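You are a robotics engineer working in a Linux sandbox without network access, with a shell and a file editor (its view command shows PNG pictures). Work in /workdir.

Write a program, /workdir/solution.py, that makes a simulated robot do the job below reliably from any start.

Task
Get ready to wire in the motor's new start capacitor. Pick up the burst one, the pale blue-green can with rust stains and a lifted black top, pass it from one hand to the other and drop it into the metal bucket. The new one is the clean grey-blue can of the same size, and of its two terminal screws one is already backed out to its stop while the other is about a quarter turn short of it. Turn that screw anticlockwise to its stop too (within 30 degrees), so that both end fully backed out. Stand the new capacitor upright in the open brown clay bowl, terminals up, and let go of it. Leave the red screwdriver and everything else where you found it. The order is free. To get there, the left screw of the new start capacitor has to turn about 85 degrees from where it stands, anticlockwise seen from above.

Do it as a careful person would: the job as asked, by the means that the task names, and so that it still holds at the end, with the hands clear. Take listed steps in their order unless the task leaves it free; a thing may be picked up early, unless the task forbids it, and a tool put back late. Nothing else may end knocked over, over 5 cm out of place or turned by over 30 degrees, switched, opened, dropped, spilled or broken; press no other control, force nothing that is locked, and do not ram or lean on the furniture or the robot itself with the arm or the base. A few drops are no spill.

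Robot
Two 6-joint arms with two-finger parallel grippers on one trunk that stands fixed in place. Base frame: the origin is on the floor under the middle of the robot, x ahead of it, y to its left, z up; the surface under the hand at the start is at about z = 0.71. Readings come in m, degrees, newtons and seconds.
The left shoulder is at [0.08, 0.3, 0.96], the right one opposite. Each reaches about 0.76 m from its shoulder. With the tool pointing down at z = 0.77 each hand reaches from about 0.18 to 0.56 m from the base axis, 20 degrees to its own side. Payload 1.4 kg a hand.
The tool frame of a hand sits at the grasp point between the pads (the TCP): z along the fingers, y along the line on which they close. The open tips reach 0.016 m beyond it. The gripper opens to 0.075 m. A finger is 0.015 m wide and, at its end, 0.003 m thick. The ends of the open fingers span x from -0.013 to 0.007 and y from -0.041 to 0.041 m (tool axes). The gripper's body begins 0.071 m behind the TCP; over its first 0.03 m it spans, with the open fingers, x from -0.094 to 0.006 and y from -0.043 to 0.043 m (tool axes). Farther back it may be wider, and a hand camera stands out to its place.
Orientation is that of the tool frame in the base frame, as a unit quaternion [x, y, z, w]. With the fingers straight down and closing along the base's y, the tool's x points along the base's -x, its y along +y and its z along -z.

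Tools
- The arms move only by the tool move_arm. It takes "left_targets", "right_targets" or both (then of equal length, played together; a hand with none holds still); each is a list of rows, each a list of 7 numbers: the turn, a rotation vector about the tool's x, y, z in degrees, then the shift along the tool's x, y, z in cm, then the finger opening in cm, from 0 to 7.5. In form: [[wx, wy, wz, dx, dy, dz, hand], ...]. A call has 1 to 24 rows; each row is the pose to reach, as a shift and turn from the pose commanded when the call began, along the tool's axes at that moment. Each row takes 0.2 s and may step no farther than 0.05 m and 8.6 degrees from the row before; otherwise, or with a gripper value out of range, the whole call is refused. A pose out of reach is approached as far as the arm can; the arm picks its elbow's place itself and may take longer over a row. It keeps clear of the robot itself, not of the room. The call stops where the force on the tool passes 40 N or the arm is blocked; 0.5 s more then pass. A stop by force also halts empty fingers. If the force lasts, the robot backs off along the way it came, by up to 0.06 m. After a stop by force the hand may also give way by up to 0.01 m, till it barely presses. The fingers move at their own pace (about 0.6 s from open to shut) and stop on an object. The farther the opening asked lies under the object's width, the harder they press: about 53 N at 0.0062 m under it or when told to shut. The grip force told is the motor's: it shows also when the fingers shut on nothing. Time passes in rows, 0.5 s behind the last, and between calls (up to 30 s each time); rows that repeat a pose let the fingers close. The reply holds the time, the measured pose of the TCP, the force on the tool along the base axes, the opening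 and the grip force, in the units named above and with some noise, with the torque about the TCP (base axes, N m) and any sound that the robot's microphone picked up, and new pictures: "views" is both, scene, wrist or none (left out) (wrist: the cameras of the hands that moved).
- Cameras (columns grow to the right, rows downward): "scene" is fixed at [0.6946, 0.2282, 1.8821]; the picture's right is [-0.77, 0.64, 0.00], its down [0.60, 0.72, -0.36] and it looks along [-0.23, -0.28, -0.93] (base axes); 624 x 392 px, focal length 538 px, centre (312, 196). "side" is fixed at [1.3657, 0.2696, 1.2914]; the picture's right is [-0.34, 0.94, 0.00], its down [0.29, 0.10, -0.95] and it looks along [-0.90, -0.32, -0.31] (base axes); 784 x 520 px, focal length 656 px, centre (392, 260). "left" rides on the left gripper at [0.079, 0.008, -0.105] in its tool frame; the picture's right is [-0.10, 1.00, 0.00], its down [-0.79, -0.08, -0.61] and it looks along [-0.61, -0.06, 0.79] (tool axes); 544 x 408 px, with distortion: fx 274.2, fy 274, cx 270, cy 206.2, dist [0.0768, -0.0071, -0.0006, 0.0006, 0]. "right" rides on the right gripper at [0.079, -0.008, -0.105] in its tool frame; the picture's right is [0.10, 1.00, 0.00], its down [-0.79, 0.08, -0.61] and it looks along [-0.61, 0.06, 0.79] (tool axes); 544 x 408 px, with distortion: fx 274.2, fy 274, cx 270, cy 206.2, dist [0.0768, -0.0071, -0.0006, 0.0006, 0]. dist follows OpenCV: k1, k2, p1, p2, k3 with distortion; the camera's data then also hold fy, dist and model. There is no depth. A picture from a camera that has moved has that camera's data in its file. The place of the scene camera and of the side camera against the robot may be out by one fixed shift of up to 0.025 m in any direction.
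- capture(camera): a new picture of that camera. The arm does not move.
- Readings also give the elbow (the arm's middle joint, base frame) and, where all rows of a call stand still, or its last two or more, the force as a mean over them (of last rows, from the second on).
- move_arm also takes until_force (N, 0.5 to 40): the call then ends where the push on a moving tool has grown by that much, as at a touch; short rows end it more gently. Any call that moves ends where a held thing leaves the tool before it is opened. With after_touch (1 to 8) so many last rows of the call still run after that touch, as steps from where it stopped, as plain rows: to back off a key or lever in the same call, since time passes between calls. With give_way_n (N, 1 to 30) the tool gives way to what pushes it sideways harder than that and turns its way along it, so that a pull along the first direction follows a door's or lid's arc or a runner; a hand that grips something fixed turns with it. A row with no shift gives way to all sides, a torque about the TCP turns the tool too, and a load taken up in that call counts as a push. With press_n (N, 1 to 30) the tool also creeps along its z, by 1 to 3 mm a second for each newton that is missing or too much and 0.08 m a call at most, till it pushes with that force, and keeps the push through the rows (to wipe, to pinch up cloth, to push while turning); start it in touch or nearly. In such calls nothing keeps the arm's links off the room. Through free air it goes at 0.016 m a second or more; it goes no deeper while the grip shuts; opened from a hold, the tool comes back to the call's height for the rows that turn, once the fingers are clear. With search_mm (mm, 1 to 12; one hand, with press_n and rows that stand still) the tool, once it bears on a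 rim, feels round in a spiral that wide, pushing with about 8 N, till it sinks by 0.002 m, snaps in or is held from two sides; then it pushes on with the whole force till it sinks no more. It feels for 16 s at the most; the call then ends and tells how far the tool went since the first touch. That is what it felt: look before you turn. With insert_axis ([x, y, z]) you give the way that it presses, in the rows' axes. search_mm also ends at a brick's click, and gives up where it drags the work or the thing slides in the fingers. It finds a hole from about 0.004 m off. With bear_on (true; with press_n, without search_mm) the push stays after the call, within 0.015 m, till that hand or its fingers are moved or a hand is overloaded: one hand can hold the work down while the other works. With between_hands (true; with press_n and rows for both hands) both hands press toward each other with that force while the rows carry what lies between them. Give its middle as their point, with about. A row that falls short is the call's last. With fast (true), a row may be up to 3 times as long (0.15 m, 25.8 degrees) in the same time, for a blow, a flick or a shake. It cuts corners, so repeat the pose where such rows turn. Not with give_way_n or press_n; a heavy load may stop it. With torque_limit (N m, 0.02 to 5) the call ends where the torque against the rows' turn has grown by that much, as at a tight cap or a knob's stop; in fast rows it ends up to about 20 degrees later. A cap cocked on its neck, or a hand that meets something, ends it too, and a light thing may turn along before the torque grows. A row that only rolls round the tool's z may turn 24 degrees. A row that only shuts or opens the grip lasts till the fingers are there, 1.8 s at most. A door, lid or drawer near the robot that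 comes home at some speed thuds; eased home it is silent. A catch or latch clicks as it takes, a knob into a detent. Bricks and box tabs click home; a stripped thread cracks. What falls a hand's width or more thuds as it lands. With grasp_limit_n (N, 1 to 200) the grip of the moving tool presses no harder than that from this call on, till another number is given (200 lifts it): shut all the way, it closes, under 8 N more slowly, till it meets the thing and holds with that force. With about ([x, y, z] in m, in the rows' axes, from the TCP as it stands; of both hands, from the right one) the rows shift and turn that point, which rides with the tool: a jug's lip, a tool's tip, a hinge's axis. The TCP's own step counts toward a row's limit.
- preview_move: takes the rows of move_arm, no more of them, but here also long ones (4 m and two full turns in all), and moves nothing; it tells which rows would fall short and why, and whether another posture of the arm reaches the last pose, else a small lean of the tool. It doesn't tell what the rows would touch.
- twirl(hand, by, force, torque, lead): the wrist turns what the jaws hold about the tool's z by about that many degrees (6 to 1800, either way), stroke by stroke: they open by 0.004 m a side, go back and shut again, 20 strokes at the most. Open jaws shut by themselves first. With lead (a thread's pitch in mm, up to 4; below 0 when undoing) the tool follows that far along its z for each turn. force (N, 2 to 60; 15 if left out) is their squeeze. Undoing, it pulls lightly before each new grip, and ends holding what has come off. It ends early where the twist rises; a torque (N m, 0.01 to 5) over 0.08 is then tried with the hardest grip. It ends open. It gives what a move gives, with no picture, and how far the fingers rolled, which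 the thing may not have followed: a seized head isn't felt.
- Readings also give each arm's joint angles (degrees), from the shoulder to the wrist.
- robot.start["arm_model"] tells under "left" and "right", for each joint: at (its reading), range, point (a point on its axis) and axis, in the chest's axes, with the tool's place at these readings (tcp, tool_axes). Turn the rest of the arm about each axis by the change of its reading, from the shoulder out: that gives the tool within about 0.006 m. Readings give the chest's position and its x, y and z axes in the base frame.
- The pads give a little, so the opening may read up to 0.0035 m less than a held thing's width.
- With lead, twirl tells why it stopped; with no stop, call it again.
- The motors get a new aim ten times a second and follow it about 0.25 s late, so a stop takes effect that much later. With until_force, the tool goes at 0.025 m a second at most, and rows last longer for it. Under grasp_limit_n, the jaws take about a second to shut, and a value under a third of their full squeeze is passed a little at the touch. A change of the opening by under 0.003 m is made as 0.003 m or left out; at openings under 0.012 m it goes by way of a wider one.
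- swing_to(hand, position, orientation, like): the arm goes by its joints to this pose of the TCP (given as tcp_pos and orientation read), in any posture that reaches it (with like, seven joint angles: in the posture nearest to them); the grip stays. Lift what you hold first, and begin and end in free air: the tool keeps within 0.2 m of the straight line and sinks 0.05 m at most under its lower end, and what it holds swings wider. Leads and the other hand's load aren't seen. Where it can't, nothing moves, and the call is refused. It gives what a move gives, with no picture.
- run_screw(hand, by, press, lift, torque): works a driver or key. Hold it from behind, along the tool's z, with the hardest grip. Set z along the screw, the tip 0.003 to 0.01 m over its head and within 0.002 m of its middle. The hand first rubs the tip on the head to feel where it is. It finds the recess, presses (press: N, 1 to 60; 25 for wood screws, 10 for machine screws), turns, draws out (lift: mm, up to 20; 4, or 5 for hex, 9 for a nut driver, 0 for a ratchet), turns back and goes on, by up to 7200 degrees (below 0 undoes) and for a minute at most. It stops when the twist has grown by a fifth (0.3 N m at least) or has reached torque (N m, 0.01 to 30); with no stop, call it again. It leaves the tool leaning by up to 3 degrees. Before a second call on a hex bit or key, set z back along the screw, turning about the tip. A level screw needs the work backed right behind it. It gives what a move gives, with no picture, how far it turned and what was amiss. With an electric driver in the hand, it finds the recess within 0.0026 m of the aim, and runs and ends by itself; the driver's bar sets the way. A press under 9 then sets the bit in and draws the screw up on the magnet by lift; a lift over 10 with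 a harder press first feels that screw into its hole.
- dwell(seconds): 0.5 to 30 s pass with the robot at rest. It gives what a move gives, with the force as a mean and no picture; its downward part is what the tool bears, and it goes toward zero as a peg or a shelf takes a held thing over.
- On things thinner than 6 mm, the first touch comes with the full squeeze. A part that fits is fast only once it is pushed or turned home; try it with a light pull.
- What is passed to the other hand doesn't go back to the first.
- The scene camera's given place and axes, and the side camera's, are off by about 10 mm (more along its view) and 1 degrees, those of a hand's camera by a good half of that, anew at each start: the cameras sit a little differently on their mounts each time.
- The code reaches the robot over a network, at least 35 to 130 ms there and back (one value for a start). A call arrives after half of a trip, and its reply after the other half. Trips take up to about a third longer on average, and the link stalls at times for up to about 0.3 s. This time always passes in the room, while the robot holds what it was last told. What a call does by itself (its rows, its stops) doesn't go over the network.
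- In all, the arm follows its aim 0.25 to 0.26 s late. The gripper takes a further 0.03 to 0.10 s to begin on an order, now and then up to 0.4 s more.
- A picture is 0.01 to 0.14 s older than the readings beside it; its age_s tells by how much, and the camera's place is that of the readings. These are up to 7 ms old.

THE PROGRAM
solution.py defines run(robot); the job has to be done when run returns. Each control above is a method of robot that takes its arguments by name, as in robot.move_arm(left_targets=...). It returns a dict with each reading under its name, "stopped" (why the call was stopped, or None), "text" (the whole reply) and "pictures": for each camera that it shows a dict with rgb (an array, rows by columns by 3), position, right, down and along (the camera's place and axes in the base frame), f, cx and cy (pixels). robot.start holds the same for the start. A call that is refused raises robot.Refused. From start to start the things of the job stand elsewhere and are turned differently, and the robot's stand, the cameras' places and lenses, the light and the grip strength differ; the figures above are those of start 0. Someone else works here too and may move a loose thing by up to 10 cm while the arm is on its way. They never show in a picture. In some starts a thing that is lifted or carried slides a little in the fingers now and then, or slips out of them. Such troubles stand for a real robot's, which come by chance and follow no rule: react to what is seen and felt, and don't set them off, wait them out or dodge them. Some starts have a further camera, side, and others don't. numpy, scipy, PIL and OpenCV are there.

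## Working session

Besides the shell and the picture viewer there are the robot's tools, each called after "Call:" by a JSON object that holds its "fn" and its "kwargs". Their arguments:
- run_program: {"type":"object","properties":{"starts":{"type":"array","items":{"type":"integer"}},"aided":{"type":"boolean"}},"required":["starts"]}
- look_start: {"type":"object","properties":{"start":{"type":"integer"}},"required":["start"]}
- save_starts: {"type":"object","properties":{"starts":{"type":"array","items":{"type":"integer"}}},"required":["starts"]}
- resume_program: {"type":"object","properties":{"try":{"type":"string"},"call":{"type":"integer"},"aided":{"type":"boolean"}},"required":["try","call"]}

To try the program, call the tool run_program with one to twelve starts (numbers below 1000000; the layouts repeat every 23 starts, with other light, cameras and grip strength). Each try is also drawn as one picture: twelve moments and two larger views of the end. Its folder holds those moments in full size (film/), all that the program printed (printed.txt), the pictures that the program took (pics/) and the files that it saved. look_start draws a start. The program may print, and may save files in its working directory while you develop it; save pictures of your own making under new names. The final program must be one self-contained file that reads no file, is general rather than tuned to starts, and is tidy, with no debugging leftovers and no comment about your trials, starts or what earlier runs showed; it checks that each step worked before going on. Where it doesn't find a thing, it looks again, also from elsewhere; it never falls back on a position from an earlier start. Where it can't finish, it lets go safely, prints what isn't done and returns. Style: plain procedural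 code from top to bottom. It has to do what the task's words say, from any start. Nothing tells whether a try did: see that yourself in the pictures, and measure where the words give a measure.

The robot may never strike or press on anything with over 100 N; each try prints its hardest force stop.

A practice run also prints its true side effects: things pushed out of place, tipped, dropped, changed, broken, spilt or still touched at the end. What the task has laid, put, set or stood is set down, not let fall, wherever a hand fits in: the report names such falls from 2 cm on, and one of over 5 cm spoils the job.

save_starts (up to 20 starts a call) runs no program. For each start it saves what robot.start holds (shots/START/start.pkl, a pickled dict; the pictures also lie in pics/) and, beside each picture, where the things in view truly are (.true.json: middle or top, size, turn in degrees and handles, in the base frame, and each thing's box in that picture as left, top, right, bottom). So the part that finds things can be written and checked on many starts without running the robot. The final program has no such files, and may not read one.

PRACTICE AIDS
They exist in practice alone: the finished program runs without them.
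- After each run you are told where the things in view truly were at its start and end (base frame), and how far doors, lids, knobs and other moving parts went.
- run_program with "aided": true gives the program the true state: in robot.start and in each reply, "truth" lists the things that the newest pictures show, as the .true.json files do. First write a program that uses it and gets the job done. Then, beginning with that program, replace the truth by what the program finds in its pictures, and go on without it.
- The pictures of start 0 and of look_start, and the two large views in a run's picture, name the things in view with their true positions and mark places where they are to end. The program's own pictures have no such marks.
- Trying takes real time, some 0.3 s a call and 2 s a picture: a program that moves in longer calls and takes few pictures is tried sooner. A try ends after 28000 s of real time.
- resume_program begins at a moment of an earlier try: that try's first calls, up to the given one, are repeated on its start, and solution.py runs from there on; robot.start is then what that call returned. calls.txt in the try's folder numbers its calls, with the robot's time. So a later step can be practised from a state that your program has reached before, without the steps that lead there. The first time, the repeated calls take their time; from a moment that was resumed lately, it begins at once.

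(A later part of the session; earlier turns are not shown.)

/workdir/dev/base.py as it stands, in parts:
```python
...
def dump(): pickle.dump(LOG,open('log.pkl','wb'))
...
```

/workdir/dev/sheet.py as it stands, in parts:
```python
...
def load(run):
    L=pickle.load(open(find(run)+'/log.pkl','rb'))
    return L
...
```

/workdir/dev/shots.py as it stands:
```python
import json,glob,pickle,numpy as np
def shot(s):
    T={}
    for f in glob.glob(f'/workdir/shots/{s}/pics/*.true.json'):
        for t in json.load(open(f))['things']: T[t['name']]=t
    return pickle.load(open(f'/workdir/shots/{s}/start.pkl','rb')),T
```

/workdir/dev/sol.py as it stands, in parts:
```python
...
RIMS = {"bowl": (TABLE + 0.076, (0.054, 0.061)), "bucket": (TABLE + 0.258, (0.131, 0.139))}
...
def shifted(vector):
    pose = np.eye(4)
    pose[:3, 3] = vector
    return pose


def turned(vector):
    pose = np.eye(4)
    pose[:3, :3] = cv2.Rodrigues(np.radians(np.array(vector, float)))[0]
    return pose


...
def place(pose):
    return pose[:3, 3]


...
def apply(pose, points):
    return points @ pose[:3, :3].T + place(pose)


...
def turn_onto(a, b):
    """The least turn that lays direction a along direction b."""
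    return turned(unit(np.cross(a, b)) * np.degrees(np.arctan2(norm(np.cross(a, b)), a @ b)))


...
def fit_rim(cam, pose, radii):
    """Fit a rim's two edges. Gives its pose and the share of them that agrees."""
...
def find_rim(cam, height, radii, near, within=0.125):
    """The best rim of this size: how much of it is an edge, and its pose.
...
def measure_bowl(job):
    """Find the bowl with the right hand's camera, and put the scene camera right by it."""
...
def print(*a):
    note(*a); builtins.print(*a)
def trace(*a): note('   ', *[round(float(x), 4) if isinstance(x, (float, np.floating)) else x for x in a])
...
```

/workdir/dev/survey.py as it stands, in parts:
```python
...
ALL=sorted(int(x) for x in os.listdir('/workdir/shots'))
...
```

```bash
cd /workdir; ls runs/034_start2018; head -50 runs/034_start2018/trace.txt | cut -c1-220; head -40 runs/034_start2018/calls.txt | cut -c1-200
```

```text
calls.txt
film
film.png
log.pkl
pics
printed.txt
solution.py
trace.txt
  1 t2.6 l leave_bucket<get_ready p [0.308 0.303 1.049] err [-1.  1. -1.] [-0.2  0.8 -0.3] F [0.1, -0.7, -1.7] o 0.075 q [ -0. -17. 104.  68.  90.  -0.]
  2 t5.2 l travel<park p [0.241 0.46  1.058] err [ 1.  0. -2.] [0.3 0.1 0.5] F [0.9, 0.4, -0.9] o 0.075 q [-41. -17. 102.  70.  91.   3.]
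  3 t7.2 r travel<park p [ 0.3   -0.42   0.899] err [ 0.  0. -1.] [-0.   0.5 -0.2] F [2.9, -0.9, 0.6] o 0.075 q [-26.  12. 110.  58.  90.  -1.]
  view 0 scene (call 4)
    sight bucket 0.6906 [0.6277 0.2355 0.968 ]
  5 t10.1 r travel<calibrate p [ 0.322 -0.198  0.823] err [2. 2. 3.] [-0.2 -0.6  0.3] F [-1.3, -0.5, 0.2] o 0.075 q [ 21.  21. 117.  41.  90.   0.]
  6 t11.8 r set_grip<calibrate p [ 0.322 -0.198  0.822] err [2. 2. 3.] [-0.2 -0.6  0.3] F [-0.4, -1.3, 1.3] o 0.075 q [ 21.  21. 117.  41.  90.   0.]
  view 1 right (call 7)
  8 t14.1 r set_grip<calibrate p [ 0.321 -0.199  0.822] err [1. 1. 2.] [-0.3 -0.5  0.3] F [-2.3, -0.6, 0.7] o 0.0162 q [ 21.  21. 117.  41.  90.   0.]
  view 2 right (call 9)
  10 t16.4 r set_grip<calibrate p [ 0.321 -0.199  0.822] err [1. 1. 2.] [-0.2 -0.3  0.2] F [-1.5, -1.1, -0.4] o 0.075 q [ 21.  21. 117.  41.  90.   0.]
    calibrate right [-8.8559 -1.5559  5.8044 -0.0648] [ 0.0243  0.0228  0.067  -0.0176  0.0361 -0.0868 -0.1291  0.0814]
  11 t19.2 r travel<park p [ 0.297 -0.419  0.895] err [-3.  1. -5.] [ 0.2  1.3 -0. ] F [0.1, 0.1, -2.1] o 0.075 q [-26.  12. 111.  58.  90.  -2.]
  view 3 scene (call 12)
    sight bowl 0.6736 [ 0.8437 -0.2031  0.786 ]
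  13 t22.7 r travel<measure_bowl p [ 0.728 -0.218  0.871] err [-1. -1.  4.] [-0.1 -0.  -0. ] F [-8.9, -1.7, -0.4] o 0.075 q [ 7. 62. 51. 12. 90.  0.]
  view 4 right (call 14)
    rim bowl [ 0.802  -0.2299  0.8099] [-0.0243 -0.0036  0.9997] 0.4583
  15 t24.8 r travel<measure_bowl p [ 0.68  -0.224  0.891] err [ -1.  -0. -10.] [-0.   1.2 -0. ] F [5.6, 0.2, -0.4] o 0.075 q [ 7. 47. 72.  6. 90.  0.]
  view 5 right (call 16)
    rim bowl [ 0.905  -0.1019  0.7959] [-0.0224  0.0111  0.9997] 0.5917
  17 t29.9 r travel<park p [ 0.301 -0.42   0.9  ] err [ 1. -0. -0.] [ 0.2  0.1 -0.2] F [3.3, -1.1, 0.7] o 0.075 q [-26.  12. 110.  58.  90.  -1.]
  view 6 scene (call 18)
    sight bowl 0.6642 [ 0.8438 -0.203   0.786 ]
    bowl centre [ 0.9029 -0.1009  0.7922] [0.059  0.1022 0.0062]
  view 7 scene (call 19)
    sight bucket 0.6945 [0.6865 0.3377 0.968 ]
  view 8 scene (call 20)
    sight bowl 0.6558 [ 0.9019 -0.0995  0.786 ]
  view 9 scene (call 21)
    patch [0.656 0.024 0.735] 1.0 0.3068 0.0051
    patch [ 0.624 -0.116  0.735] 0.9333 0.2605 0.019
    patch [ 0.436 -0.468  0.735] 0.4681 0.0 0.0
    patch [0.608 0.024 0.735] 0.4917 0.303 0.0057
    patch [ 0.8   -0.172  0.735] 0.4417 0.0 0.0
    patch [ 0.176 -0.288  0.735] 0.2667 0.1892 -0.0081
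  TEXT stopped in row 17 (left hand): the force on the tool passed its limit at 40 N (the readings are from after the stop); the commanded pose is now the measured one
  22 t34.4 l travel<calibrate p [0.42  0.124 0.925] err [0. 0. 0.] [0. 0. 0.] F [3.0, -2.8, 1.9] o 0.075 q [28. 31. 77. 64. 95.  2.]
get_ready: stopped in row 17 (left hand): the force on the tool passed its limit at 40 N (the readings are from after the stop); the commanded pose is now the measured one
  23 t36.1 l set_grip<free_hand p [0.419 0.124 0.925] err [-0. -0.  0.] [ 0.1 -0.  -0. ] F [2.3, -2.1, 1.7] o 0.075 q [28. 31. 77. 64. 95.  2.]
  24 t39.7 l travel<park p [0.243 0.464 1.056] err [ 3.  4. -4.] [0.7 0.2 0.6] F [2.2, 0.9, 2.4] o 0.075 q [-42. -16. 102.  70.  91.   2.]
  25 t41.5 r set_grip<free_hand p [ 0.301 -0.42   0.899] err [ 1.  0. -1.] [ 0.2  0.3 -0.3] F [-0.8, 0.3, 0.2] o 0.075 q [-26.  12. 110.  58.  90.  -1.]
  view 10 scene (call 26)
    sight bucket 0.6755 [0.705  0.3104 0.968 ]
  27 t44.5 r travel<calibrate p [ 0.322 -0.201  0.823] err [ 2. -1.  3.] [ 0.  -0.2  0.2] F [1.6, 0.8, 1.0] o 0.075 q [ 21.  21. 117.  41.  90.   0.]
  28 t46.3 r set_grip<calibrate p [ 0.322 -0.201  0.822] err [ 2. -1.  2.] [ 0.  -0.2  0.1] F [-0.2, 0.2, 1.1] o 0.075 q [ 21.  21. 117.  41.  90.  -0.]
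  view 11 right (call 29)
  30 t48.5 r set_grip<calibrate p [ 0.321 -0.2    0.822] err [ 1. -0.  2.] [-0.1 -0.1  0.1] F [-0.2, 0.5, 1.4] o 0.0162 q [ 21.  21. 117.  41.  90.  -0.]
  view 12 right (call 31)
  32 t50.8 r set_grip<calibrate p [ 0.321 -0.2    0.821] err [ 1. -0.  1.] [-0.1 -0.1  0.1] F [-0.2, 0.7, 0.8] o 0.0748 q [ 21.  21. 117.  41.  90.  -0.]
1 2.6 s move_arm
2 5.2 s move_arm
3 7.2 s move_arm
4 7.2 s capture
5 10.1 s move_arm
6 11.8 s move_arm
7 11.9 s capture
8 14.1 s move_arm
9 14.1 s capture
10 16.4 s move_arm
11 19.2 s move_arm
12 19.2 s capture
13 22.7 s move_arm
14 22.7 s capture
15 24.8 s move_arm
16 24.8 s capture
17 29.9 s move_arm
18 30.0 s capture
19 30.1 s capture
20 30.2 s capture
21 30.3 s capture
22 34.4 s move_arm
23 36.1 s move_arm
24 39.7 s move_arm
25 41.5 s move_arm
26 41.6 s capture
27 44.5 s move_arm
28 46.3 s move_arm
29 46.3 s capture
30 48.5 s move_arm
31 48.6 s capture
32 50.8 s move_arm
33 50.8 s capture
34 54.3 s move_arm
35 54.3 s capture
36 60.0 s move_arm
37 60.0 s capture
38 60.3 s capture
39 60.5 s capture
40 60.5 s capture
```

```bash
cd /workdir; python3 dev/sheet.py 034_start2018 2 1.4 3 4 5 13 2>&1 | tail -3; grep -n "rim \|bowl centre\|sight" runs/034_start2018/trace.txt | head -30
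```

```text
5:    sight bucket 0.6906 [0.6277 0.2355 0.968 ]
15:    sight bowl 0.6736 [ 0.8437 -0.2031  0.786 ]
18:    rim bowl [ 0.802  -0.2299  0.8099] [-0.0243 -0.0036  0.9997] 0.4583
21:    rim bowl [ 0.905  -0.1019  0.7959] [-0.0224  0.0111  0.9997] 0.5917
24:    sight bowl 0.6642 [ 0.8438 -0.203   0.786 ]
25:    bowl centre [ 0.9029 -0.1009  0.7922] [0.059  0.1022 0.0062]
27:    sight bucket 0.6945 [0.6865 0.3377 0.968 ]
29:    sight bowl 0.6558 [ 0.9019 -0.0995  0.786 ]
44:    sight bucket 0.6755 [0.705  0.3104 0.968 ]
53:    sight bowl 0.6688 [ 0.902  -0.0997  0.786 ]
56:    rim bowl [ 0.8338 -0.2192  0.798 ] [-0.0322 -0.0158  0.9994] 0.725
59:    sight bowl 0.6703 [ 0.9019 -0.0998  0.786 ]
60:    bowl centre [ 0.8294 -0.2214  0.7946] [-0.0725 -0.1216  0.0086]
62:    sight bucket 0.3735 [0.6415 0.2053 0.968 ]
64:    sight bucket 0.3739 [0.6415 0.2053 0.968 ]
66:    sight bucket 0.673 [0.6323 0.1892 0.968 ]
68:    sight bowl 0.675 [ 0.8287 -0.2214  0.786 ]
85:    sight bucket 0.6725 [0.6322 0.1892 0.968 ]
135:    sight bucket 0.6775 [0.6323 0.1892 0.968 ]
269:    sight bowl 0.6767 [ 0.8288 -0.2214  0.786 ]
286:    sight bowl 0.6773 [ 0.8288 -0.2214  0.786 ]
313:    sight bowl 0.7397 [ 0.8309 -0.2226  0.786 ]
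```

View /workdir/dev/m1.png

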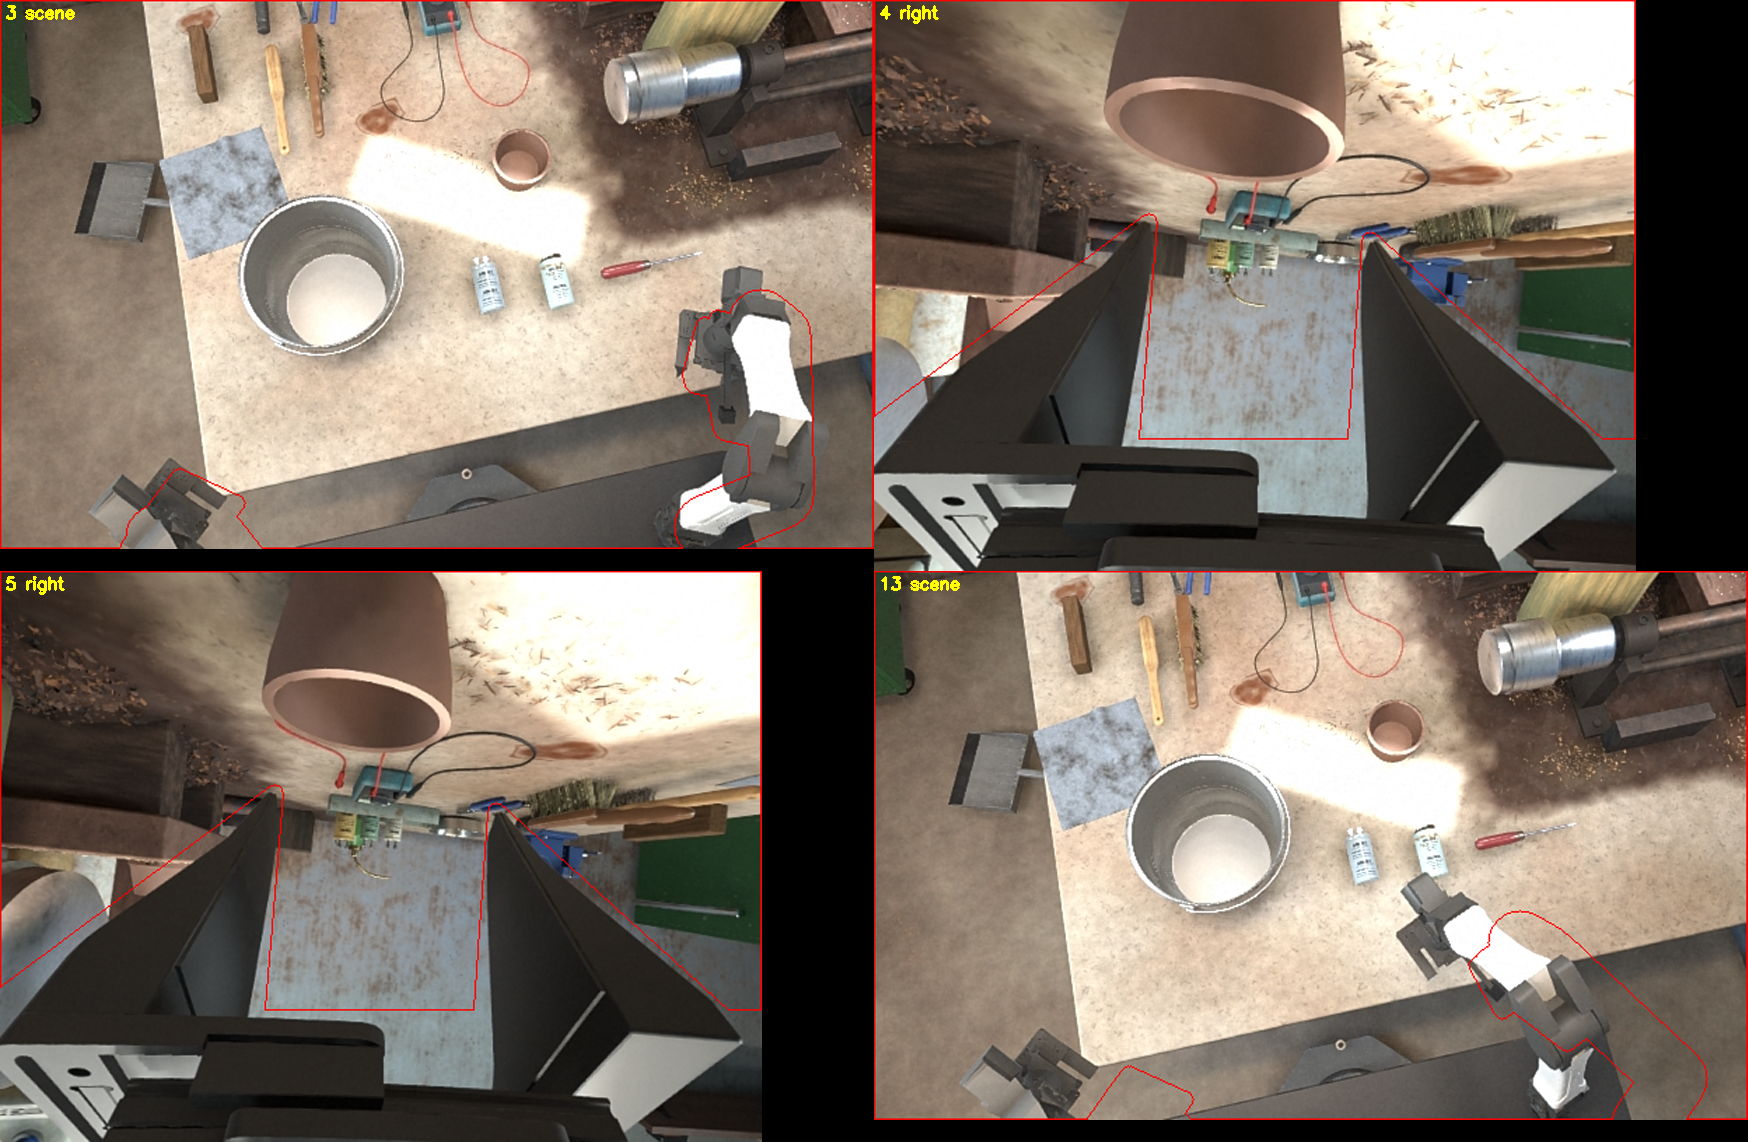

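```bash
cd /workdir; grep -h "bowl centre" runs/0[12]*/trace.txt runs/03*/trace.txt 2>/dev/null | awk '{print}' | sed 's/.*\] *\[//; s/\]//' | awk '{printf "%.0f %.0f %.0f | ", $1*1000,$2*1000,$3*1000} END{print ""}'; echo; grep -H "    rim bowl" runs/0[123]*/trace.txt | awk '{print $1, $NF}' | sed 's#runs/##; s#/trace.txt:##' | tr '\n' ';'; echo; cat dev/sheet.py | head -30; ls dev/*.py
```

```text
33 0 -4 | -8 -5 -5 | 7 -13 6 | -6 -5 -9 | 15 13 -1 | -32 -18 14 | 4 2 -5 | 4 14 -3 | -17 -29 -2 | -22 -22 -1 | 32 3 4 | 23 3 9 | -0 -3 12 | 6 -30 1 | 35 19 6 | -30 15 -9 | 13 6 -8 | -18 -4 20 | 33 -8 -3 | -18 -5 17 | 19 14 -12 | 8 8 1 | -42 5 -4 | 30 -13 -6 | 26 5 0 | -0 20 -6 | -13 3 -5 | 7 8 6 | -5 12 -8 | 16 17 -2 | -5 -21 -5 | 0 0 -3 | 7 -2 -6 | -16 -21 -11 | 59 102 6 | -72 -122 9 | -15 -12 1 | 31 35 1 | -7 6 12 | -28 23 2 | 11 -36 1 | -6 -2 11 | -8 15 -4 | -28 -18 -11 | 18 8 5 | 

031_start1001 0.6667;031_start1001 0.3587;031_start1001 0.5981;031_start1006 0.6;031_start1006 0.95;031_start1006 0.6195;031_start141 0.5667;031_start141 0.8404;031_start141 0.775;031_start143 0.6491;031_start143 0.65;031_start143 0.65;031_start2023 0.6;031_start2023 0.4;031_start2023 0.5603;032_start1002 0.5;032_start1002 0.475;032_start1006 0.65;032_start1006 0.8833;032_start141 0.8167;032_start141 0.8;032_start143 0.775;032_start143 0.6083;033_start141 0.8417;033_start141 0.8375;033_start141 0.8417;033_start2023 0.7583;033_start2023 0.7333;033_start2023 0.6333;034_start1001 0.775;034_start2018 0.4583;034_start2018 0.5917;034_start2018 0.725;034_start2025 0.9;034_start2031 0.425;034_start2031 0.5667;034_start2037 0.8;034_start2048 0.8917;034_start2071 0.8667;034_start2087 0.575;034_start2092 0.7083;034_start2097 0.6847;034_start2099 0.825;
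import pickle,sys,cv2,numpy as np,glob
def find(run): return sorted(glob.glob(f'/workdir/runs/{run}*'))[0]
def load(run):
    L=pickle.load(open(find(run)+'/log.pkl','rb'))
    return L
def getcam(L,i):
    c=dict(L[i][1]); c['rgb']=c['rgb'].astype(np.float32); c['log']=np.log(c['rgb']+12); c['clear']=c['clear'].astype(np.float32); return c
def tile(ims,cols,out='/workdir/dev/m1.png'):
    h=max(i.shape[0] for i in ims); w=max(i.shape[1] for i in ims)
    ims=[cv2.copyMakeBorder(i,0,h-i.shape[0],0,w-i.shape[1],0) for i in ims]
    while len(ims)%cols: ims.append(ims[0]*0)
    cv2.imwrite(out,np.vstack([np.hstack(ims[k:k+cols]) for k in range(0,len(ims),cols)]))
def picture(L,i,scale=1,mask=True):
    name,cam=L[i][:2]; im=cam['rgb'][:,:,::-1].copy()
    if mask: cv2.drawContours(im,cv2.findContours(cam['clear'],cv2.RETR_LIST,cv2.CHAIN_APPROX_NONE)[0],-1,(0,0,255),1)
    im=cv2.resize(im,None,fx=scale,fy=scale,interpolation=cv2.INTER_AREA if scale<1 else cv2.INTER_CUBIC)
    cv2.putText(im,f'{i} {name}',(5,18),0,0.55,(0,255,255),2); return im
if __name__=='__main__':
    a=sys.argv; L=load(a[1]); ids=[]
    for x in a[4:]:
        ids+= list(range(int(x.split('-')[0]),min(len(L),int(x.split('-')[1])+1))) if '-' in x else [int(x)]
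    tile([picture(L,i,float(a[3])) for i in ids or range(len(L))],int(a[2]))
dev/ba.py
dev/base.py
dev/blind.py
dev/blind2.py
dev/build.py
dev/cam.py
dev/canfit.py
dev/dry.py
dev/e1.py
dev/e2.py
dev/e3.py
dev/e4.py
dev/e5.py
dev/ed.py
dev/ends.py
dev/final_A.py
dev/find.py
dev/kin.py
dev/mklabel.py
dev/mktpl.py
dev/mont.py
dev/ov.py
dev/plan.py
dev/probe_body.py
dev/sheet.py
dev/shots.py
dev/sol.py
dev/stats.py
dev/summ.py
dev/survey.py
dev/t.py
dev/t1.py
dev/t10.py
dev/t11.py
dev/t12.py
dev/t13.py
dev/t14.py
dev/t15.py
dev/t16.py
dev/t17.py
dev/t18.py
dev/t19.py
dev/t2.py
dev/t20.py
dev/t21.py
dev/t22.py
dev/t3.py
dev/t4.py
dev/t5.py
dev/t6.py
dev/t7.py
dev/t8.py
dev/t9.py
dev/vis.py
dev/zoom.py
```

```bash
cd /workdir/dev; cat stats.py | head -40; cat survey.py | head -40; cat t22.py | head -40; ls /workdir/runs | wc -l; ls /workdir/runs/*/log.pkl | wc -l; nproc
```

```text
import glob,re,sys,numpy as np
np.set_printoptions(precision=3,suppress=True,linewidth=200)
F=[f for p in sys.argv[1:] for f in glob.glob(f'/workdir/runs/{p}*/trace.txt')]
num=lambda s:[float(x) for x in re.findall(r'-?\d+\.?\d*(?:e-?\d+)?',s)]
D={}
for f in F:
    for l in open(f):
        w=l.split()
        if not l.startswith('    ') or not w: continue
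        n=num(l); run=f.split('/')[3]
        def add(k,v): D.setdefault(k,[]).append((v,run))
        if w[0]=='calibrate' and len(n)>=12: add('cal resid',max(map(abs,n[4:]))); add('cal size',np.linalg.norm(n[:3]))
        if w[0]=='identify': add(f'green {w[1]} {w[4]}',n[1]); add('blue',n[0])
        if w[0]=='taking': add('taking',n[-1])
        if w[0]=='pinch': add('pinch',n[0]*1000)
        if w[0]=='bowl' and w[1]!='centre': add('bowl share',n[-1])
        if w[0]=='top': add('top',n[0])
        if w[0]=='filled': add('filled',n[1])
        if w[0]=='slot': add('slot',n[0]); add('slot depth',n[1]); add('turned',n[2])
        if w[0]=='label' and w[1] not in('unlike','few'): add('label like',n[0]); add('label miss',n[2])
        if w[0]=='sight': add('sight '+w[1],n[0])
        if w[0]=='track': add('track',n[0])
        if w[0]=='outline': add('outline',n[-1])
for k,v in D.items():
    v.sort(); a=np.array([x for x,_ in v]); print(f'{k:18}',len(a),a[:6],'...',round(np.median(a),3),'...',a[-6:],v[0][1][-9:],v[-1][1][-9:])
import sys,os,pickle,numpy as np
sys.path.insert(0,'/workdir/dev')
import sol as S
from shots import shot
S.trace=lambda *a:None
class R:
    def __init__(s,st): s.start=st
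    def capture(s,camera): return s.start
def mkjob(st):
    job={"robot":R(st),"reply":st,"seen":{},"sighting":{},"held":dict.fromkeys(S.HANDS),"grip":dict.fromkeys(S.HANDS,S.OPEN),
     "arm":{h:S.arm_model(st,h) for h in S.HANDS},"offset":{n:np.zeros(3) for n in (*S.HANDS,'scene')},'binned':False}
    job["aim"]={h:S.tool_pose(job,h) for h in S.HANDS}
    return job
ALL=sorted(int(x) for x in os.listdir('/workdir/shots'))
def inframe(cam,P):
    px=S.project(cam,P); h,w=cam['rgb'].shape[:2]
    return ((px[:,0]>2)&(px[:,0]<w-3)&(px[:,1]>2)&(px[:,1]<h-3)).mean()
if __name__=='__main__':
    rows=[]
    for s in ALL:
        st,T=shot(s); job=mkjob(st); cam=S._view(job,'scene')
        out=[s]
        for n,k in (('bucket','metal bucket'),('bowl','clay bowl')):
            if k not in T: out+= [-1,-1,-1,-1]; continue
            c=np.r_[T[k]['centre'][:2],S.RIMS[n][0]]; P=S.circle(S.RIMS[n][1][1],90)+c
            sc,rim=S.find_rim(cam,*S.RIMS[n],None)
            out+=[inframe(cam,P),S.visible(cam,S.project(cam,P)[None]).mean(),sc,np.linalg.norm(S.place(rim)-c)]
        rows.append(out)
    rows=np.array(rows); np.set_printoptions(precision=2,suppress=True,linewidth=200)
    print(len(rows)); print('bucket in frame',np.sort(rows[:,1])[:30]); print('bowl in frame',np.sort(rows[:,5])[:10])
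    print(rows[(rows[:,1]<0.9)|(rows[:,5]<1)])
    print('bowl scores',np.sort(rows[:,7])[:15], 'bowl err', np.sort(rows[:,8])[-10:])
    ok=rows[:,2]>0.9; print('bucket scores',np.sort(rows[ok,3])[:15],'err',np.sort(rows[:,4])[-15:])
from survey import *
from sheet import load,getcam
import glob
rows=[]
for s in ALL:
    st,T=shot(s); job=mkjob(st); job['mount']={h:np.linalg.inv(job['aim'][h])@S.camera_pose(st['pictures'][h]) for h in S.HANDS}
    rows.append([s]+[x for n in ('scene','right') for x in np.exp(S.bench_colour(S._view(job,n)))-12])
r=np.array(rows); np.set_printoptions(precision=0,suppress=True,linewidth=200)
print('scene G',np.percentile(r[:,2],[0,5,50,95,100]),'right G',np.percentile(r[:,5],[0,5,50,95,100]))
print(r[np.argsort(-r[:,5])[:8]]); print(r[np.argsort(r[:,5])[:4]])
print(r[np.isin(r[:,0],(2037,2031,2025))])
# bench level in the look that found the burst can
import re
for d in sorted(glob.glob('/workdir/runs/022*')):
    t=open(d+'/trace.txt').read(); m=re.search(r'view (\d+) right[^\n]*\n(?:    [^\n]*\n)*?    identify burst (\S+) (\S+) False\n(?:    [^\n]*\n)*?    found burst',t)
    L=load(d.split('/')[-1]); st=getcam(L,int(m[1])); 
    print(d[-3:],np.exp(S.bench_colour(st))-12,m[2],m[3],end=' | ')
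92
79
2
```

```bash
cd /workdir/dev; cat > t23.py <<'E'
# collect all bowl views from the hand camera, with the truth from the shots of the same layout
import glob,re,pickle,sys,os,json,numpy as np
from sheet import load,getcam
from shots import shot
out=[]
for d in sorted(glob.glob('/workdir/runs/0[123]*')):
    if not os.path.exists(d+'/trace.txt') or not os.path.exists(d+'/log.pkl'): continue
    t=open(d+'/trace.txt').read()
    ids=[int(m[1]) for m in re.finditer(r'travel<measure_bowl[^\n]*\n  view (\d+) right',t)]
    if not ids: continue
    L=pickle.load(open(d+'/log.pkl','rb'))
    s=int(d.split('start')[1])
    for i in ids:
        out.append((d.split('/')[-1],s,i,L[i][1],L[i][2]['seen']['bowl'],L[i][2]['offset']['scene']))
print(len(out)); pickle.dump(out,open('bowlviews.pkl','wb'))
print([(o[0],o[2]) for o in out])
E
python3 t23.py; ls /workdir/shots | tr '\n' ' '; cat shots.py
```

```text
48
[('019_start100', 4), ('019_start101', 4), ('019_start103', 4), ('019_start104', 4), ('019_start62', 4), ('019_start63', 4), ('019_start63', 5), ('019_start68', 4), ('020_start102', 4), ('020_start115', 4), ('020_start117', 4), ('020_start121', 4), ('020_start122', 4), ('020_start128', 4), ('020_start129', 4), ('020_start130', 4), ('020_start133', 4), ('020_start134', 4), ('020_start135', 4), ('020_start136', 4), ('022_start135', 4), ('022_start138', 4), ('022_start139', 4), ('022_start141', 4), ('022_start142', 4), ('022_start143', 4), ('022_start146', 4), ('022_start147', 4), ('022_start149', 4), ('022_start150', 4), ('022_start154', 4), ('022_start160', 4), ('033_start141', 8), ('033_start2023', 8), ('034_start1001', 4), ('034_start2018', 4), ('034_start2018', 5), ('034_start2018', 14), ('034_start2025', 4), ('034_start2031', 4), ('034_start2031', 5), ('034_start2037',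 4), ('034_start2048', 4), ('034_start2071', 4), ('034_start2087', 4), ('034_start2092', 4), ('034_start2097', 4), ('034_start2099', 4)]
0 1 10 1001 11 12 13 14 15 16 17 18 19 2 20 2001 2002 2003 2004 2006 2007 2008 2009 2010 2011 2012 2013 2014 2015 2016 2017 2018 2019 2020 2021 2022 2023 2024 2025 2026 2027 2028 2029 2030 2031 2032 2033 2034 2035 2036 2037 2038 2039 2040 2041 2042 2043 2044 2045 2046 2047 2048 2049 2050 2051 2052 2053 2054 2055 2056 2057 2058 2059 2060 2061 2062 2063 2064 2065 2066 2067 2068 2069 2070 2071 2072 2073 2074 2075 2076 2077 2078 2079 2080 2081 2082 2083 2084 2085 2086 2087 2088 2089 2090 2091 2092 2093 2094 2095 2096 2097 2098 2099 21 22 23 24 25 26 27 28 29 3 30 31 32 33 34 35 36 37 38 39 4 5 6 7 8 9 import json,glob,pickle,numpy as np
def shot(s):
    T={}
    for f in glob.glob(f'/workdir/shots/{s}/pics/*.true.json'):
        for t in json.load(open(f))['things']: T[t['name']]=t
    return pickle.load(open(f'/workdir/shots/{s}/start.pkl','rb')),T
```

```bash
cd /workdir/dev; python3 build.py >/dev/null; cat > t24.py <<'E'
from survey import *
import time
V=pickle.load(open('bowlviews.pkl','rb'))
truth={}
for s in ALL:
    T=shot(s)[1]
    if 'clay bowl' in T: truth.setdefault(s%23,[]).append(T['clay bowl']['centre'][:2])
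if __name__=='__main__': print('spread',max(np.ptp(v,axis=0).max() for v in truth.values()))
def cam_of(k):
    c=dict(k); c['rgb']=c['rgb'].astype(np.float32); c['log']=np.log(c['rgb']+12); c['clear']=c['clear'].astype(np.float32); return c
def centre(cam,rim):
    o=S.place(cam['tool']); return o+S.apply(S.turn_onto(rim[:3,2],S.UP),S.place(rim)-o)
def old(cam,near):
    h,radii=S.RIMS['bowl']
    rims=(S.find_rim(cam,h+0.012*k,radii,near)[1] for k in (0,-1,1,-2,2))
    return max((S.fit_rim(cam,r,radii) for r in rims),key=lambda f:f[1])
def test(*fs):
    for run,s,i,k,near,off in V:
        cam=cam_of(k); t=np.array(truth[s%23][0]); line=f'{run:14} {i:2} scene {np.round(1000*(S.place(near)[:2]-t))}'
        for f in fs:
            t0=time.time(); rim,share=f(cam,near); c=centre(cam,rim)
            line+=f' | {share:.2f} {np.round(1000*(c-np.r_[t,0.786]))} tilt {np.degrees(np.arccos(rim[2,2])):.1f} {time.time()-t0:.1f}s'
        print(line)
if __name__=='__main__': test(old)
E
python3 t24.py
```

```text
spread 0.0
019_start100    4 scene [-33.  -5.] | 0.90 [ 0. -5. -4.] tilt 3.1 0.3s
019_start101    4 scene [7. 6.] | 0.92 [-1.  1. -5.] tilt 1.7 0.3s
019_start103    4 scene [-8. 11.] | 0.83 [-0. -1.  6.] tilt 2.8 0.2s
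019_start104    4 scene [9. 5.] | 0.85 [ 3.  0. -9.] tilt 3.4 0.3s
019_start62     4 scene [-16. -15.] | 0.85 [-1. -1. -1.] tilt 1.6 0.2s
019_start63     4 scene [30. 19.] | 0.39 [-19.  -4.  22.] tilt 1.3 0.3s
019_start63     5 scene [30. 19.] | 0.63 [-2.  1. 14.] tilt 3.6 0.3s
019_start68     4 scene [-2.  1.] | 0.72 [ 1.  3. -5.] tilt 1.7 0.3s
020_start102    4 scene [ -5. -12.] | 0.88 [-1.  1. -3.] tilt 1.2 0.3s
020_start115    4 scene [16. 32.] | 0.90 [-1.  3. -2.] tilt 1.4 0.3s
020_start117    4 scene [22. 23.] | 0.82 [ 0.  1. -1.] tilt 0.6 0.3s
020_start121    4 scene [-34.   1.] | 0.88 [-3.  4.  4.] tilt 3.1 0.2s
020_start122    4 scene [-24.   3.] | 0.88 [-1.  6.  9.] tilt 5.5 0.2s
020_start128    4 scene [-2.  8.] | 0.88 [-2.  5. 12.] tilt 4.3 0.2s
020_start129    4 scene [-7. 29.] | 0.88 [-1. -1.  1.] tilt 2.1 0.2s
020_start130    4 scene [-38. -13.] | 0.82 [-2.  6.  6.] tilt 3.3 0.2s
020_start133    4 scene [ 31. -16.] | 0.65 [ 1. -1. -9.] tilt 1.2 0.3s
020_start134    4 scene [-13.  -7.] | 0.78 [ 0. -1. -8.] tilt 1.7 0.2s
020_start135    4 scene [10.  2.] | 0.56 [-8. -3. 20.] tilt 1.2 0.2s
020_start136    4 scene [-34.   8.] | 0.88 [-1. -0. -3.] tilt 2.1 0.3s
022_start135    4 scene [10.  2.] | 0.54 [-8. -4. 17.] tilt 1.6 0.3s
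022_start138    4 scene [ -9. -10.] | 0.56 [ 10.   4. -12.] tilt 3.4 0.3s
022_start139    4 scene [-11.  -4.] | 0.84 [-2.  4.  1.] tilt 1.4 0.3s
022_start141    4 scene [42. -6.] | 0.88 [ 1. -1. -3.] tilt 1.2 0.3s
022_start142    4 scene [-29.  11.] | 0.86 [ 1. -1. -6.] tilt 2.5 0.3s
022_start143    4 scene [-20. -13.] | 0.58 [ 5. -8.  1.] tilt 4.6 0.3s
022_start146    4 scene [  1. -23.] | 0.88 [ 1. -3. -6.] tilt 2.8 0.3s
022_start147    4 scene [14. -2.] | 0.93 [-0.  1. -5.] tilt 2.1 0.3s
022_start149    4 scene [-8. -7.] | 0.83 [-1.  0.  7.] tilt 2.8 0.3s
022_start150    4 scene [  7. -11.] | 0.92 [ 2.  0. -8.] tilt 2.8 0.3s
022_start154    4 scene [-16. -22.] | 0.79 [ 1. -4. -2.] tilt 1.6 0.2s
022_start160    4 scene [ 7. 24.] | 0.72 [ 2.  3. -5.] tilt 2.2 0.2s
033_start141    8 scene [-1. -2.] | 0.84 [-1. -1. -3.] tilt 1.1 0.3s
033_start2023   8 scene [-4.  5.] | 0.63 [ 2.  3. -6.] tilt 1.7 0.2s
034_start1001   4 scene [18. 22.] | 0.78 [  2.   0. -11.] tilt 2.7 0.3s
034_start2018   4 scene [26. 24.] | 0.46 [-17.  -3.  22.] tilt 1.4 0.3s
034_start2018   5 scene [26. 24.] | 0.59 [ 85. 126.   6.] tilt 1.4 0.3s
034_start2018  14 scene [ 84. 127.] | 0.72 [11.  6.  9.] tilt 2.1 0.3s
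034_start2025   4 scene [13. 15.] | 0.90 [-2.  3.  1.] tilt 0.8 0.3s
034_start2031   4 scene [-17. -33.] | 0.42 [-6. -5. 20.] tilt 2.0 0.3s
034_start2031   5 scene [-17. -33.] | 0.57 [15.  2.  1.] tilt 5.4 0.3s
034_start2037   4 scene [ 6. -3.] | 0.80 [-1.  3. 12.] tilt 4.7 0.3s
034_start2048   4 scene [ 26. -20.] | 0.89 [-2.  3.  2.] tilt 0.7 0.3s
034_start2071   4 scene [-13.  39.] | 0.87 [-2.  4.  1.] tilt 1.1 0.3s
034_start2087   4 scene [6. 5.] | 0.57 [-1.  3. 11.] tilt 3.0 0.3s
034_start2092   4 scene [  9. -13.] | 0.71 [ 1.  2. -4.] tilt 2.5 0.3s
034_start2097   4 scene [21. 15.] | 0.68 [ -7.  -3. -11.] tilt 0.4 0.3s
034_start2099   4 scene [-21.  -4.] | 0.82 [-2.  4.  5.] tilt 2.2 0.3s
```

```bash
cd /workdir/dev; cat > t25.py <<'E'
from t24 import *
import itertools
def jit(cam,near,within=0.08):
    h,radii=S.RIMS['bowl']
    rims=(S.find_rim(cam,h+0.012*k,radii,near,within)[1] for k in (0,-1,1,-2,2))
    best=max((S.fit_rim(cam,r,radii) for r in rims),key=lambda f:f[1])
    for _ in range(2):
        nudges=np.r_[np.eye(3),-np.eye(3)]*0.004
        best=max([best]+[S.fit_rim(cam,S.shifted(n)@best[0],radii) for n in nudges],key=lambda f:f[1])
    return best
def tilts(cam,near,within=0.08):
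    h,radii=S.RIMS['bowl']
    rims=[S.find_rim(cam,h+0.012*k,radii,near,within)[1] for k in (0,-1,1,-2,2)]
    axis=cam['pose'][:3,0]
    return max((S.fit_rim(cam,r@S.turned(axis*a),radii) for r in rims for a in (0,-4,4)),key=lambda f:f[1])
def camtilts(cam,near,within=0.08):
    h,radii=S.RIMS['bowl']; fits=[]
    for a in (0,-3,3):
        lean=cam['tool']@S.turned([0,a,0])@np.linalg.inv(cam['tool'])
        c=dict(cam,pose=lean@cam['pose'])
        for k in (0,-1,1):
            r=S.find_rim(c,h+0.012*k,radii,near,within)[1]
            fits.append(S.fit_rim(cam,np.linalg.inv(lean)@r,radii))
    return max(fits,key=lambda f:f[1])
if __name__=='__main__': test(jit,tilts,camtilts)
E
python3 t25.py | sed 's/tilt//g; s/scene//'
```

```text
019_start100    4  [-33.  -5.] | 0.90 [ 0. -5. -4.]  3.1 0.5s | 0.91 [ 0. -5. -4.]  3.1 0.5s | 0.90 [ 0. -5. -4.]  3.1 0.5s
019_start101    4  [7. 6.] | 0.93 [-1.  1. -5.]  1.7 0.4s | 0.93 [-1.  1. -5.]  1.7 0.4s | 0.92 [-1.  1. -5.]  1.7 0.5s
019_start103    4  [-8. 11.] | 0.84 [-0. -1.  6.]  2.8 0.5s | 0.83 [-0. -1.  6.]  2.8 0.4s | 0.83 [-0. -1.  6.]  2.8 0.5s
019_start104    4  [9. 5.] | 0.85 [ 3.  0. -9.]  3.4 0.5s | 0.85 [ 3.  0. -9.]  3.4 0.5s | 0.85 [ 3.  0. -9.]  3.4 0.5s
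019_start62     4  [-16. -15.] | 0.87 [-1. -1. -1.]  1.6 0.5s | 0.87 [-1. -1. -1.]  1.5 0.5s | 0.86 [-1. -1. -1.]  1.5 0.5s
019_start63     4  [30. 19.] | 0.67 [-1.  1. 12.]  3.9 0.5s | 0.50 [26.  3.  3.]  3.8 0.4s | 0.67 [-1.  1. 12.]  3.9 0.5s
019_start63     5  [30. 19.] | 0.71 [-3.  1. 12.]  4.0 0.5s | 0.71 [-3.  1. 12.]  4.0 0.5s | 0.71 [-3.  1. 12.]  4.0 0.5s
019_start68     4  [-2.  1.] | 0.72 [ 1.  3. -5.]  1.7 0.5s | 0.72 [ 1.  3. -5.]  1.7 0.5s | 0.72 [ 1.  3. -5.]  1.7 0.5s
020_start102    4  [ -5. -12.] | 0.88 [-1.  1. -3.]  1.2 0.5s | 0.88 [-1.  1. -3.]  1.2 0.4s | 0.88 [-1.  1. -3.]  1.2 0.5s
020_start115    4  [16. 32.] | 0.90 [-1.  3. -2.]  1.4 0.4s | 0.90 [-1.  3. -2.]  1.4 0.4s | 0.90 [-1.  3. -2.]  1.4 0.4s
020_start117    4  [22. 23.] | 0.82 [ 0.  1. -1.]  0.6 0.4s | 0.82 [ 0.  1. -1.]  0.6 0.4s | 0.82 [ 0.  1. -1.]  0.6 0.4s
020_start121    4  [-34.   1.] | 0.88 [-3.  4.  4.]  3.1 0.4s | 0.88 [-3.  4.  4.]  3.1 0.4s | 0.88 [-3.  4.  4.]  3.1 0.4s
020_start122    4  [-24.   3.] | 0.88 [-1.  6.  9.]  5.5 0.4s | 0.88 [-1.  6.  9.]  5.5 0.4s | 0.88 [-1.  6.  9.]  5.5 0.4s
020_start128    4  [-2.  8.] | 0.88 [-2.  5. 12.]  4.3 0.4s | 0.88 [-2.  5. 12.]  4.3 0.3s | 0.88 [-2.  5. 12.]  4.3 0.4s
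020_start129    4  [-7. 29.] | 0.88 [-1. -1.  1.]  2.1 0.4s | 0.88 [-1. -1.  1.]  2.2 0.4s | 0.88 [-1. -1.  1.]  2.1 0.4s
020_start130    4  [-38. -13.] | 0.82 [-2.  6.  6.]  3.3 0.4s | 0.82 [-2.  6.  6.]  3.3 0.3s | 0.82 [-2.  6.  6.]  3.3 0.4s
020_start133    4  [ 31. -16.] | 0.72 [ 2. -0. -8.]  2.0 0.4s | 0.71 [ 2. -0. -8.]  2.0 0.3s | 0.65 [ 1. -1. -9.]  1.2 0.4s
020_start134    4  [-13.  -7.] | 0.79 [ 0. -1. -8.]  1.7 0.4s | 0.78 [ 0. -1. -8.]  1.7 0.3s | 0.78 [ 0. -1. -8.]  1.7 0.4s
020_start135    4  [10.  2.] | 0.82 [-1.  4.  7.]  4.0 0.4s | 0.80 [-1.  4.  8.]  4.0 0.4s | 0.82 [-1.  3.  7.]  4.0 0.4s
020_start136    4  [-34.   8.] | 0.88 [-1. -0. -3.]  2.1 0.4s | 0.88 [-1. -0. -3.]  2.1 0.4s | 0.88 [-1. -0. -3.]  2.1 0.4s
022_start135    4  [10.  2.] | 0.80 [-1.  3.  7.]  4.0 0.4s | 0.80 [-1.  3.  7.]  4.0 0.4s | 0.79 [-1.  3.  7.]  4.1 0.4s
022_start138    4  [ -9. -10.] | 0.82 [-0.  3. -2.]  2.3 0.4s | 0.82 [-0.  3. -2.]  2.3 0.3s | 0.56 [ 10.   4. -12.]  3.4 0.4s
022_start139    4  [-11.  -4.] | 0.85 [-2.  4.  1.]  1.4 0.4s | 0.85 [-2.  4.  1.]  1.4 0.4s | 0.85 [-2.  4.  1.]  1.4 0.4s
022_start141    4  [42. -6.] | 0.89 [ 1. -1. -3.]  1.2 0.4s | 0.88 [ 1. -1. -3.]  1.2 0.4s | 0.89 [ 1. -1. -3.]  1.2 0.4s
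022_start142    4  [-29.  11.] | 0.86 [ 1. -1. -6.]  2.5 0.4s | 0.86 [ 1. -1. -6.]  2.5 0.4s | 0.82 [ 1. -1. -6.]  2.5 0.4s
022_start143    4  [-20. -13.] | 0.84 [  1. -12.   2.]  6.4 0.4s | 0.63 [ 5. -9.  3.]  5.3 0.4s | 0.58 [ 5. -8.  1.]  4.6 0.4s
022_start146    4  [  1. -23.] | 0.88 [ 1. -3. -6.]  2.8 0.4s | 0.88 [ 1. -3. -6.]  2.8 0.4s | 0.88 [ 1. -3. -6.]  2.8 0.4s
022_start147    4  [14. -2.] | 0.94 [-1.  1. -5.]  2.1 0.4s | 0.93 [-0.  1. -5.]  2.1 0.4s | 0.93 [-0.  1. -5.]  2.1 0.4s
022_start149    4  [-8. -7.] | 0.85 [-1.  0.  6.]  2.9 0.4s | 0.84 [-1.  0.  6.]  2.9 0.3s | 0.84 [-1.  0.  6.]  2.9 0.4s
022_start150    4  [  7. -11.] | 0.92 [ 2.  0. -8.]  2.8 0.4s | 0.92 [ 2.  0. -8.]  2.8 0.4s | 0.91 [ 2.  0. -8.]  2.8 0.4s
022_start154    4  [-16. -22.] | 0.79 [ 1. -4. -2.]  1.6 0.4s | 0.80 [ 1. -4. -2.]  1.6 0.3s | 0.79 [ 1. -4. -2.]  1.6 0.4s
022_start160    4  [ 7. 24.] | 0.72 [ 2.  3. -5.]  2.2 0.4s | 0.72 [ 2.  3. -5.]  2.2 0.4s | 0.72 [ 2.  3. -5.]  2.2 0.4s
033_start141    8  [-1. -2.] | 0.84 [-1. -1. -3.]  1.1 0.4s | 0.84 [-1. -1. -3.]  1.1 0.4s | 0.84 [-1. -1. -3.]  1.1 0.4s
033_start2023   8  [-4.  5.] | 0.67 [ 2.  3. -5.]  1.7 0.4s | 0.63 [ 2.  3. -6.]  1.7 0.4s | 0.67 [ 2.  3. -5.]  1.7 0.4s
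034_start1001   4  [18. 22.] | 0.78 [  2.   0. -11.]  2.7 0.4s | 0.78 [  2.   0. -11.]  2.7 0.4s | 0.78 [  2.   0. -11.]  2.7 0.4s
034_start2018   4  [26. 24.] | 0.77 [-2.  1. 13.]  3.7 0.4s | 0.49 [-19.  -4.  23.]  1.4 0.3s | 0.77 [-2.  1. 13.]  3.7 0.4s
034_start2018   5  [26. 24.] | 0.83 [-3.  2. 13.]  3.6 0.4s | 0.85 [-3.  2. 13.]  3.6 0.3s | 0.84 [-3.  2. 13.]  3.6 0.4s
034_start2018  14  [ 84. 127.] | 0.57 [140. 163. -36.]  6.0 0.4s | 0.53 [130. 158. -23.]  4.7 0.4s | 0.54 [126. 157. -21.]  4.7 0.4s
034_start2025   4  [13. 15.] | 0.90 [-2.  3.  1.]  0.8 0.4s | 0.90 [-2.  3.  1.]  0.8 0.4s | 0.90 [-2.  3.  1.]  0.8 0.4s
034_start2031   4  [-17. -33.] | 0.90 [-0.  5.  9.]  5.2 0.4s | 0.90 [-0.  5.  9.]  5.2 0.4s | 0.90 [-0.  5.  9.]  5.2 0.4s
034_start2031   5  [-17. -33.] | 0.83 [-0.  3. 12.]  4.8 0.4s | 0.80 [-0.  3. 12.]  4.8 0.4s | 0.83 [-0.  3. 12.]  4.7 0.4s
034_start2037   4  [ 6. -3.] | 0.80 [-1.  3. 12.]  4.7 0.4s | 0.81 [-1.  3. 12.]  4.7 0.4s | 0.80 [-1.  3. 12.]  4.7 0.4s
034_start2048   4  [ 26. -20.] | 0.90 [-2.  3.  2.]  0.7 0.4s | 0.90 [-2.  3.  2.]  0.7 0.4s | 0.89 [-2.  3.  2.]  0.7 0.4s
034_start2071   4  [-13.  39.] | 0.87 [-2.  4.  1.]  1.1 0.5s | 0.88 [-2.  4.  1.]  1.1 0.5s | 0.87 [-2.  4.  1.]  1.1 0.4s
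034_start2087   4  [6. 5.] | 0.73 [-4.  3. 13.]  3.2 0.5s | 0.73 [-4.  3. 13.]  3.3 0.5s | 0.73 [-4.  3. 13.]  3.2 0.5s
034_start2092   4  [  9. -13.] | 0.73 [ 1.  2. -4.]  2.5 0.5s | 0.72 [ 1.  2. -4.]  2.5 0.4s | 0.71 [ 1.  2. -4.]  2.5 0.5s
034_start2097   4  [21. 15.] | 0.92 [ 3. -1. -8.]  2.6 0.5s | 0.90 [ 3. -1. -8.]  2.6 0.5s | 0.68 [ -7.  -3. -11.]  0.4 0.5s
034_start2099   4  [-21.  -4.] | 0.83 [-2.  4.  5.]  2.2 0.5s | 0.82 [-2.  4.  5.]  2.2 0.5s | 0.82 [-2.  4.  5.]  2.2 0.5s
```

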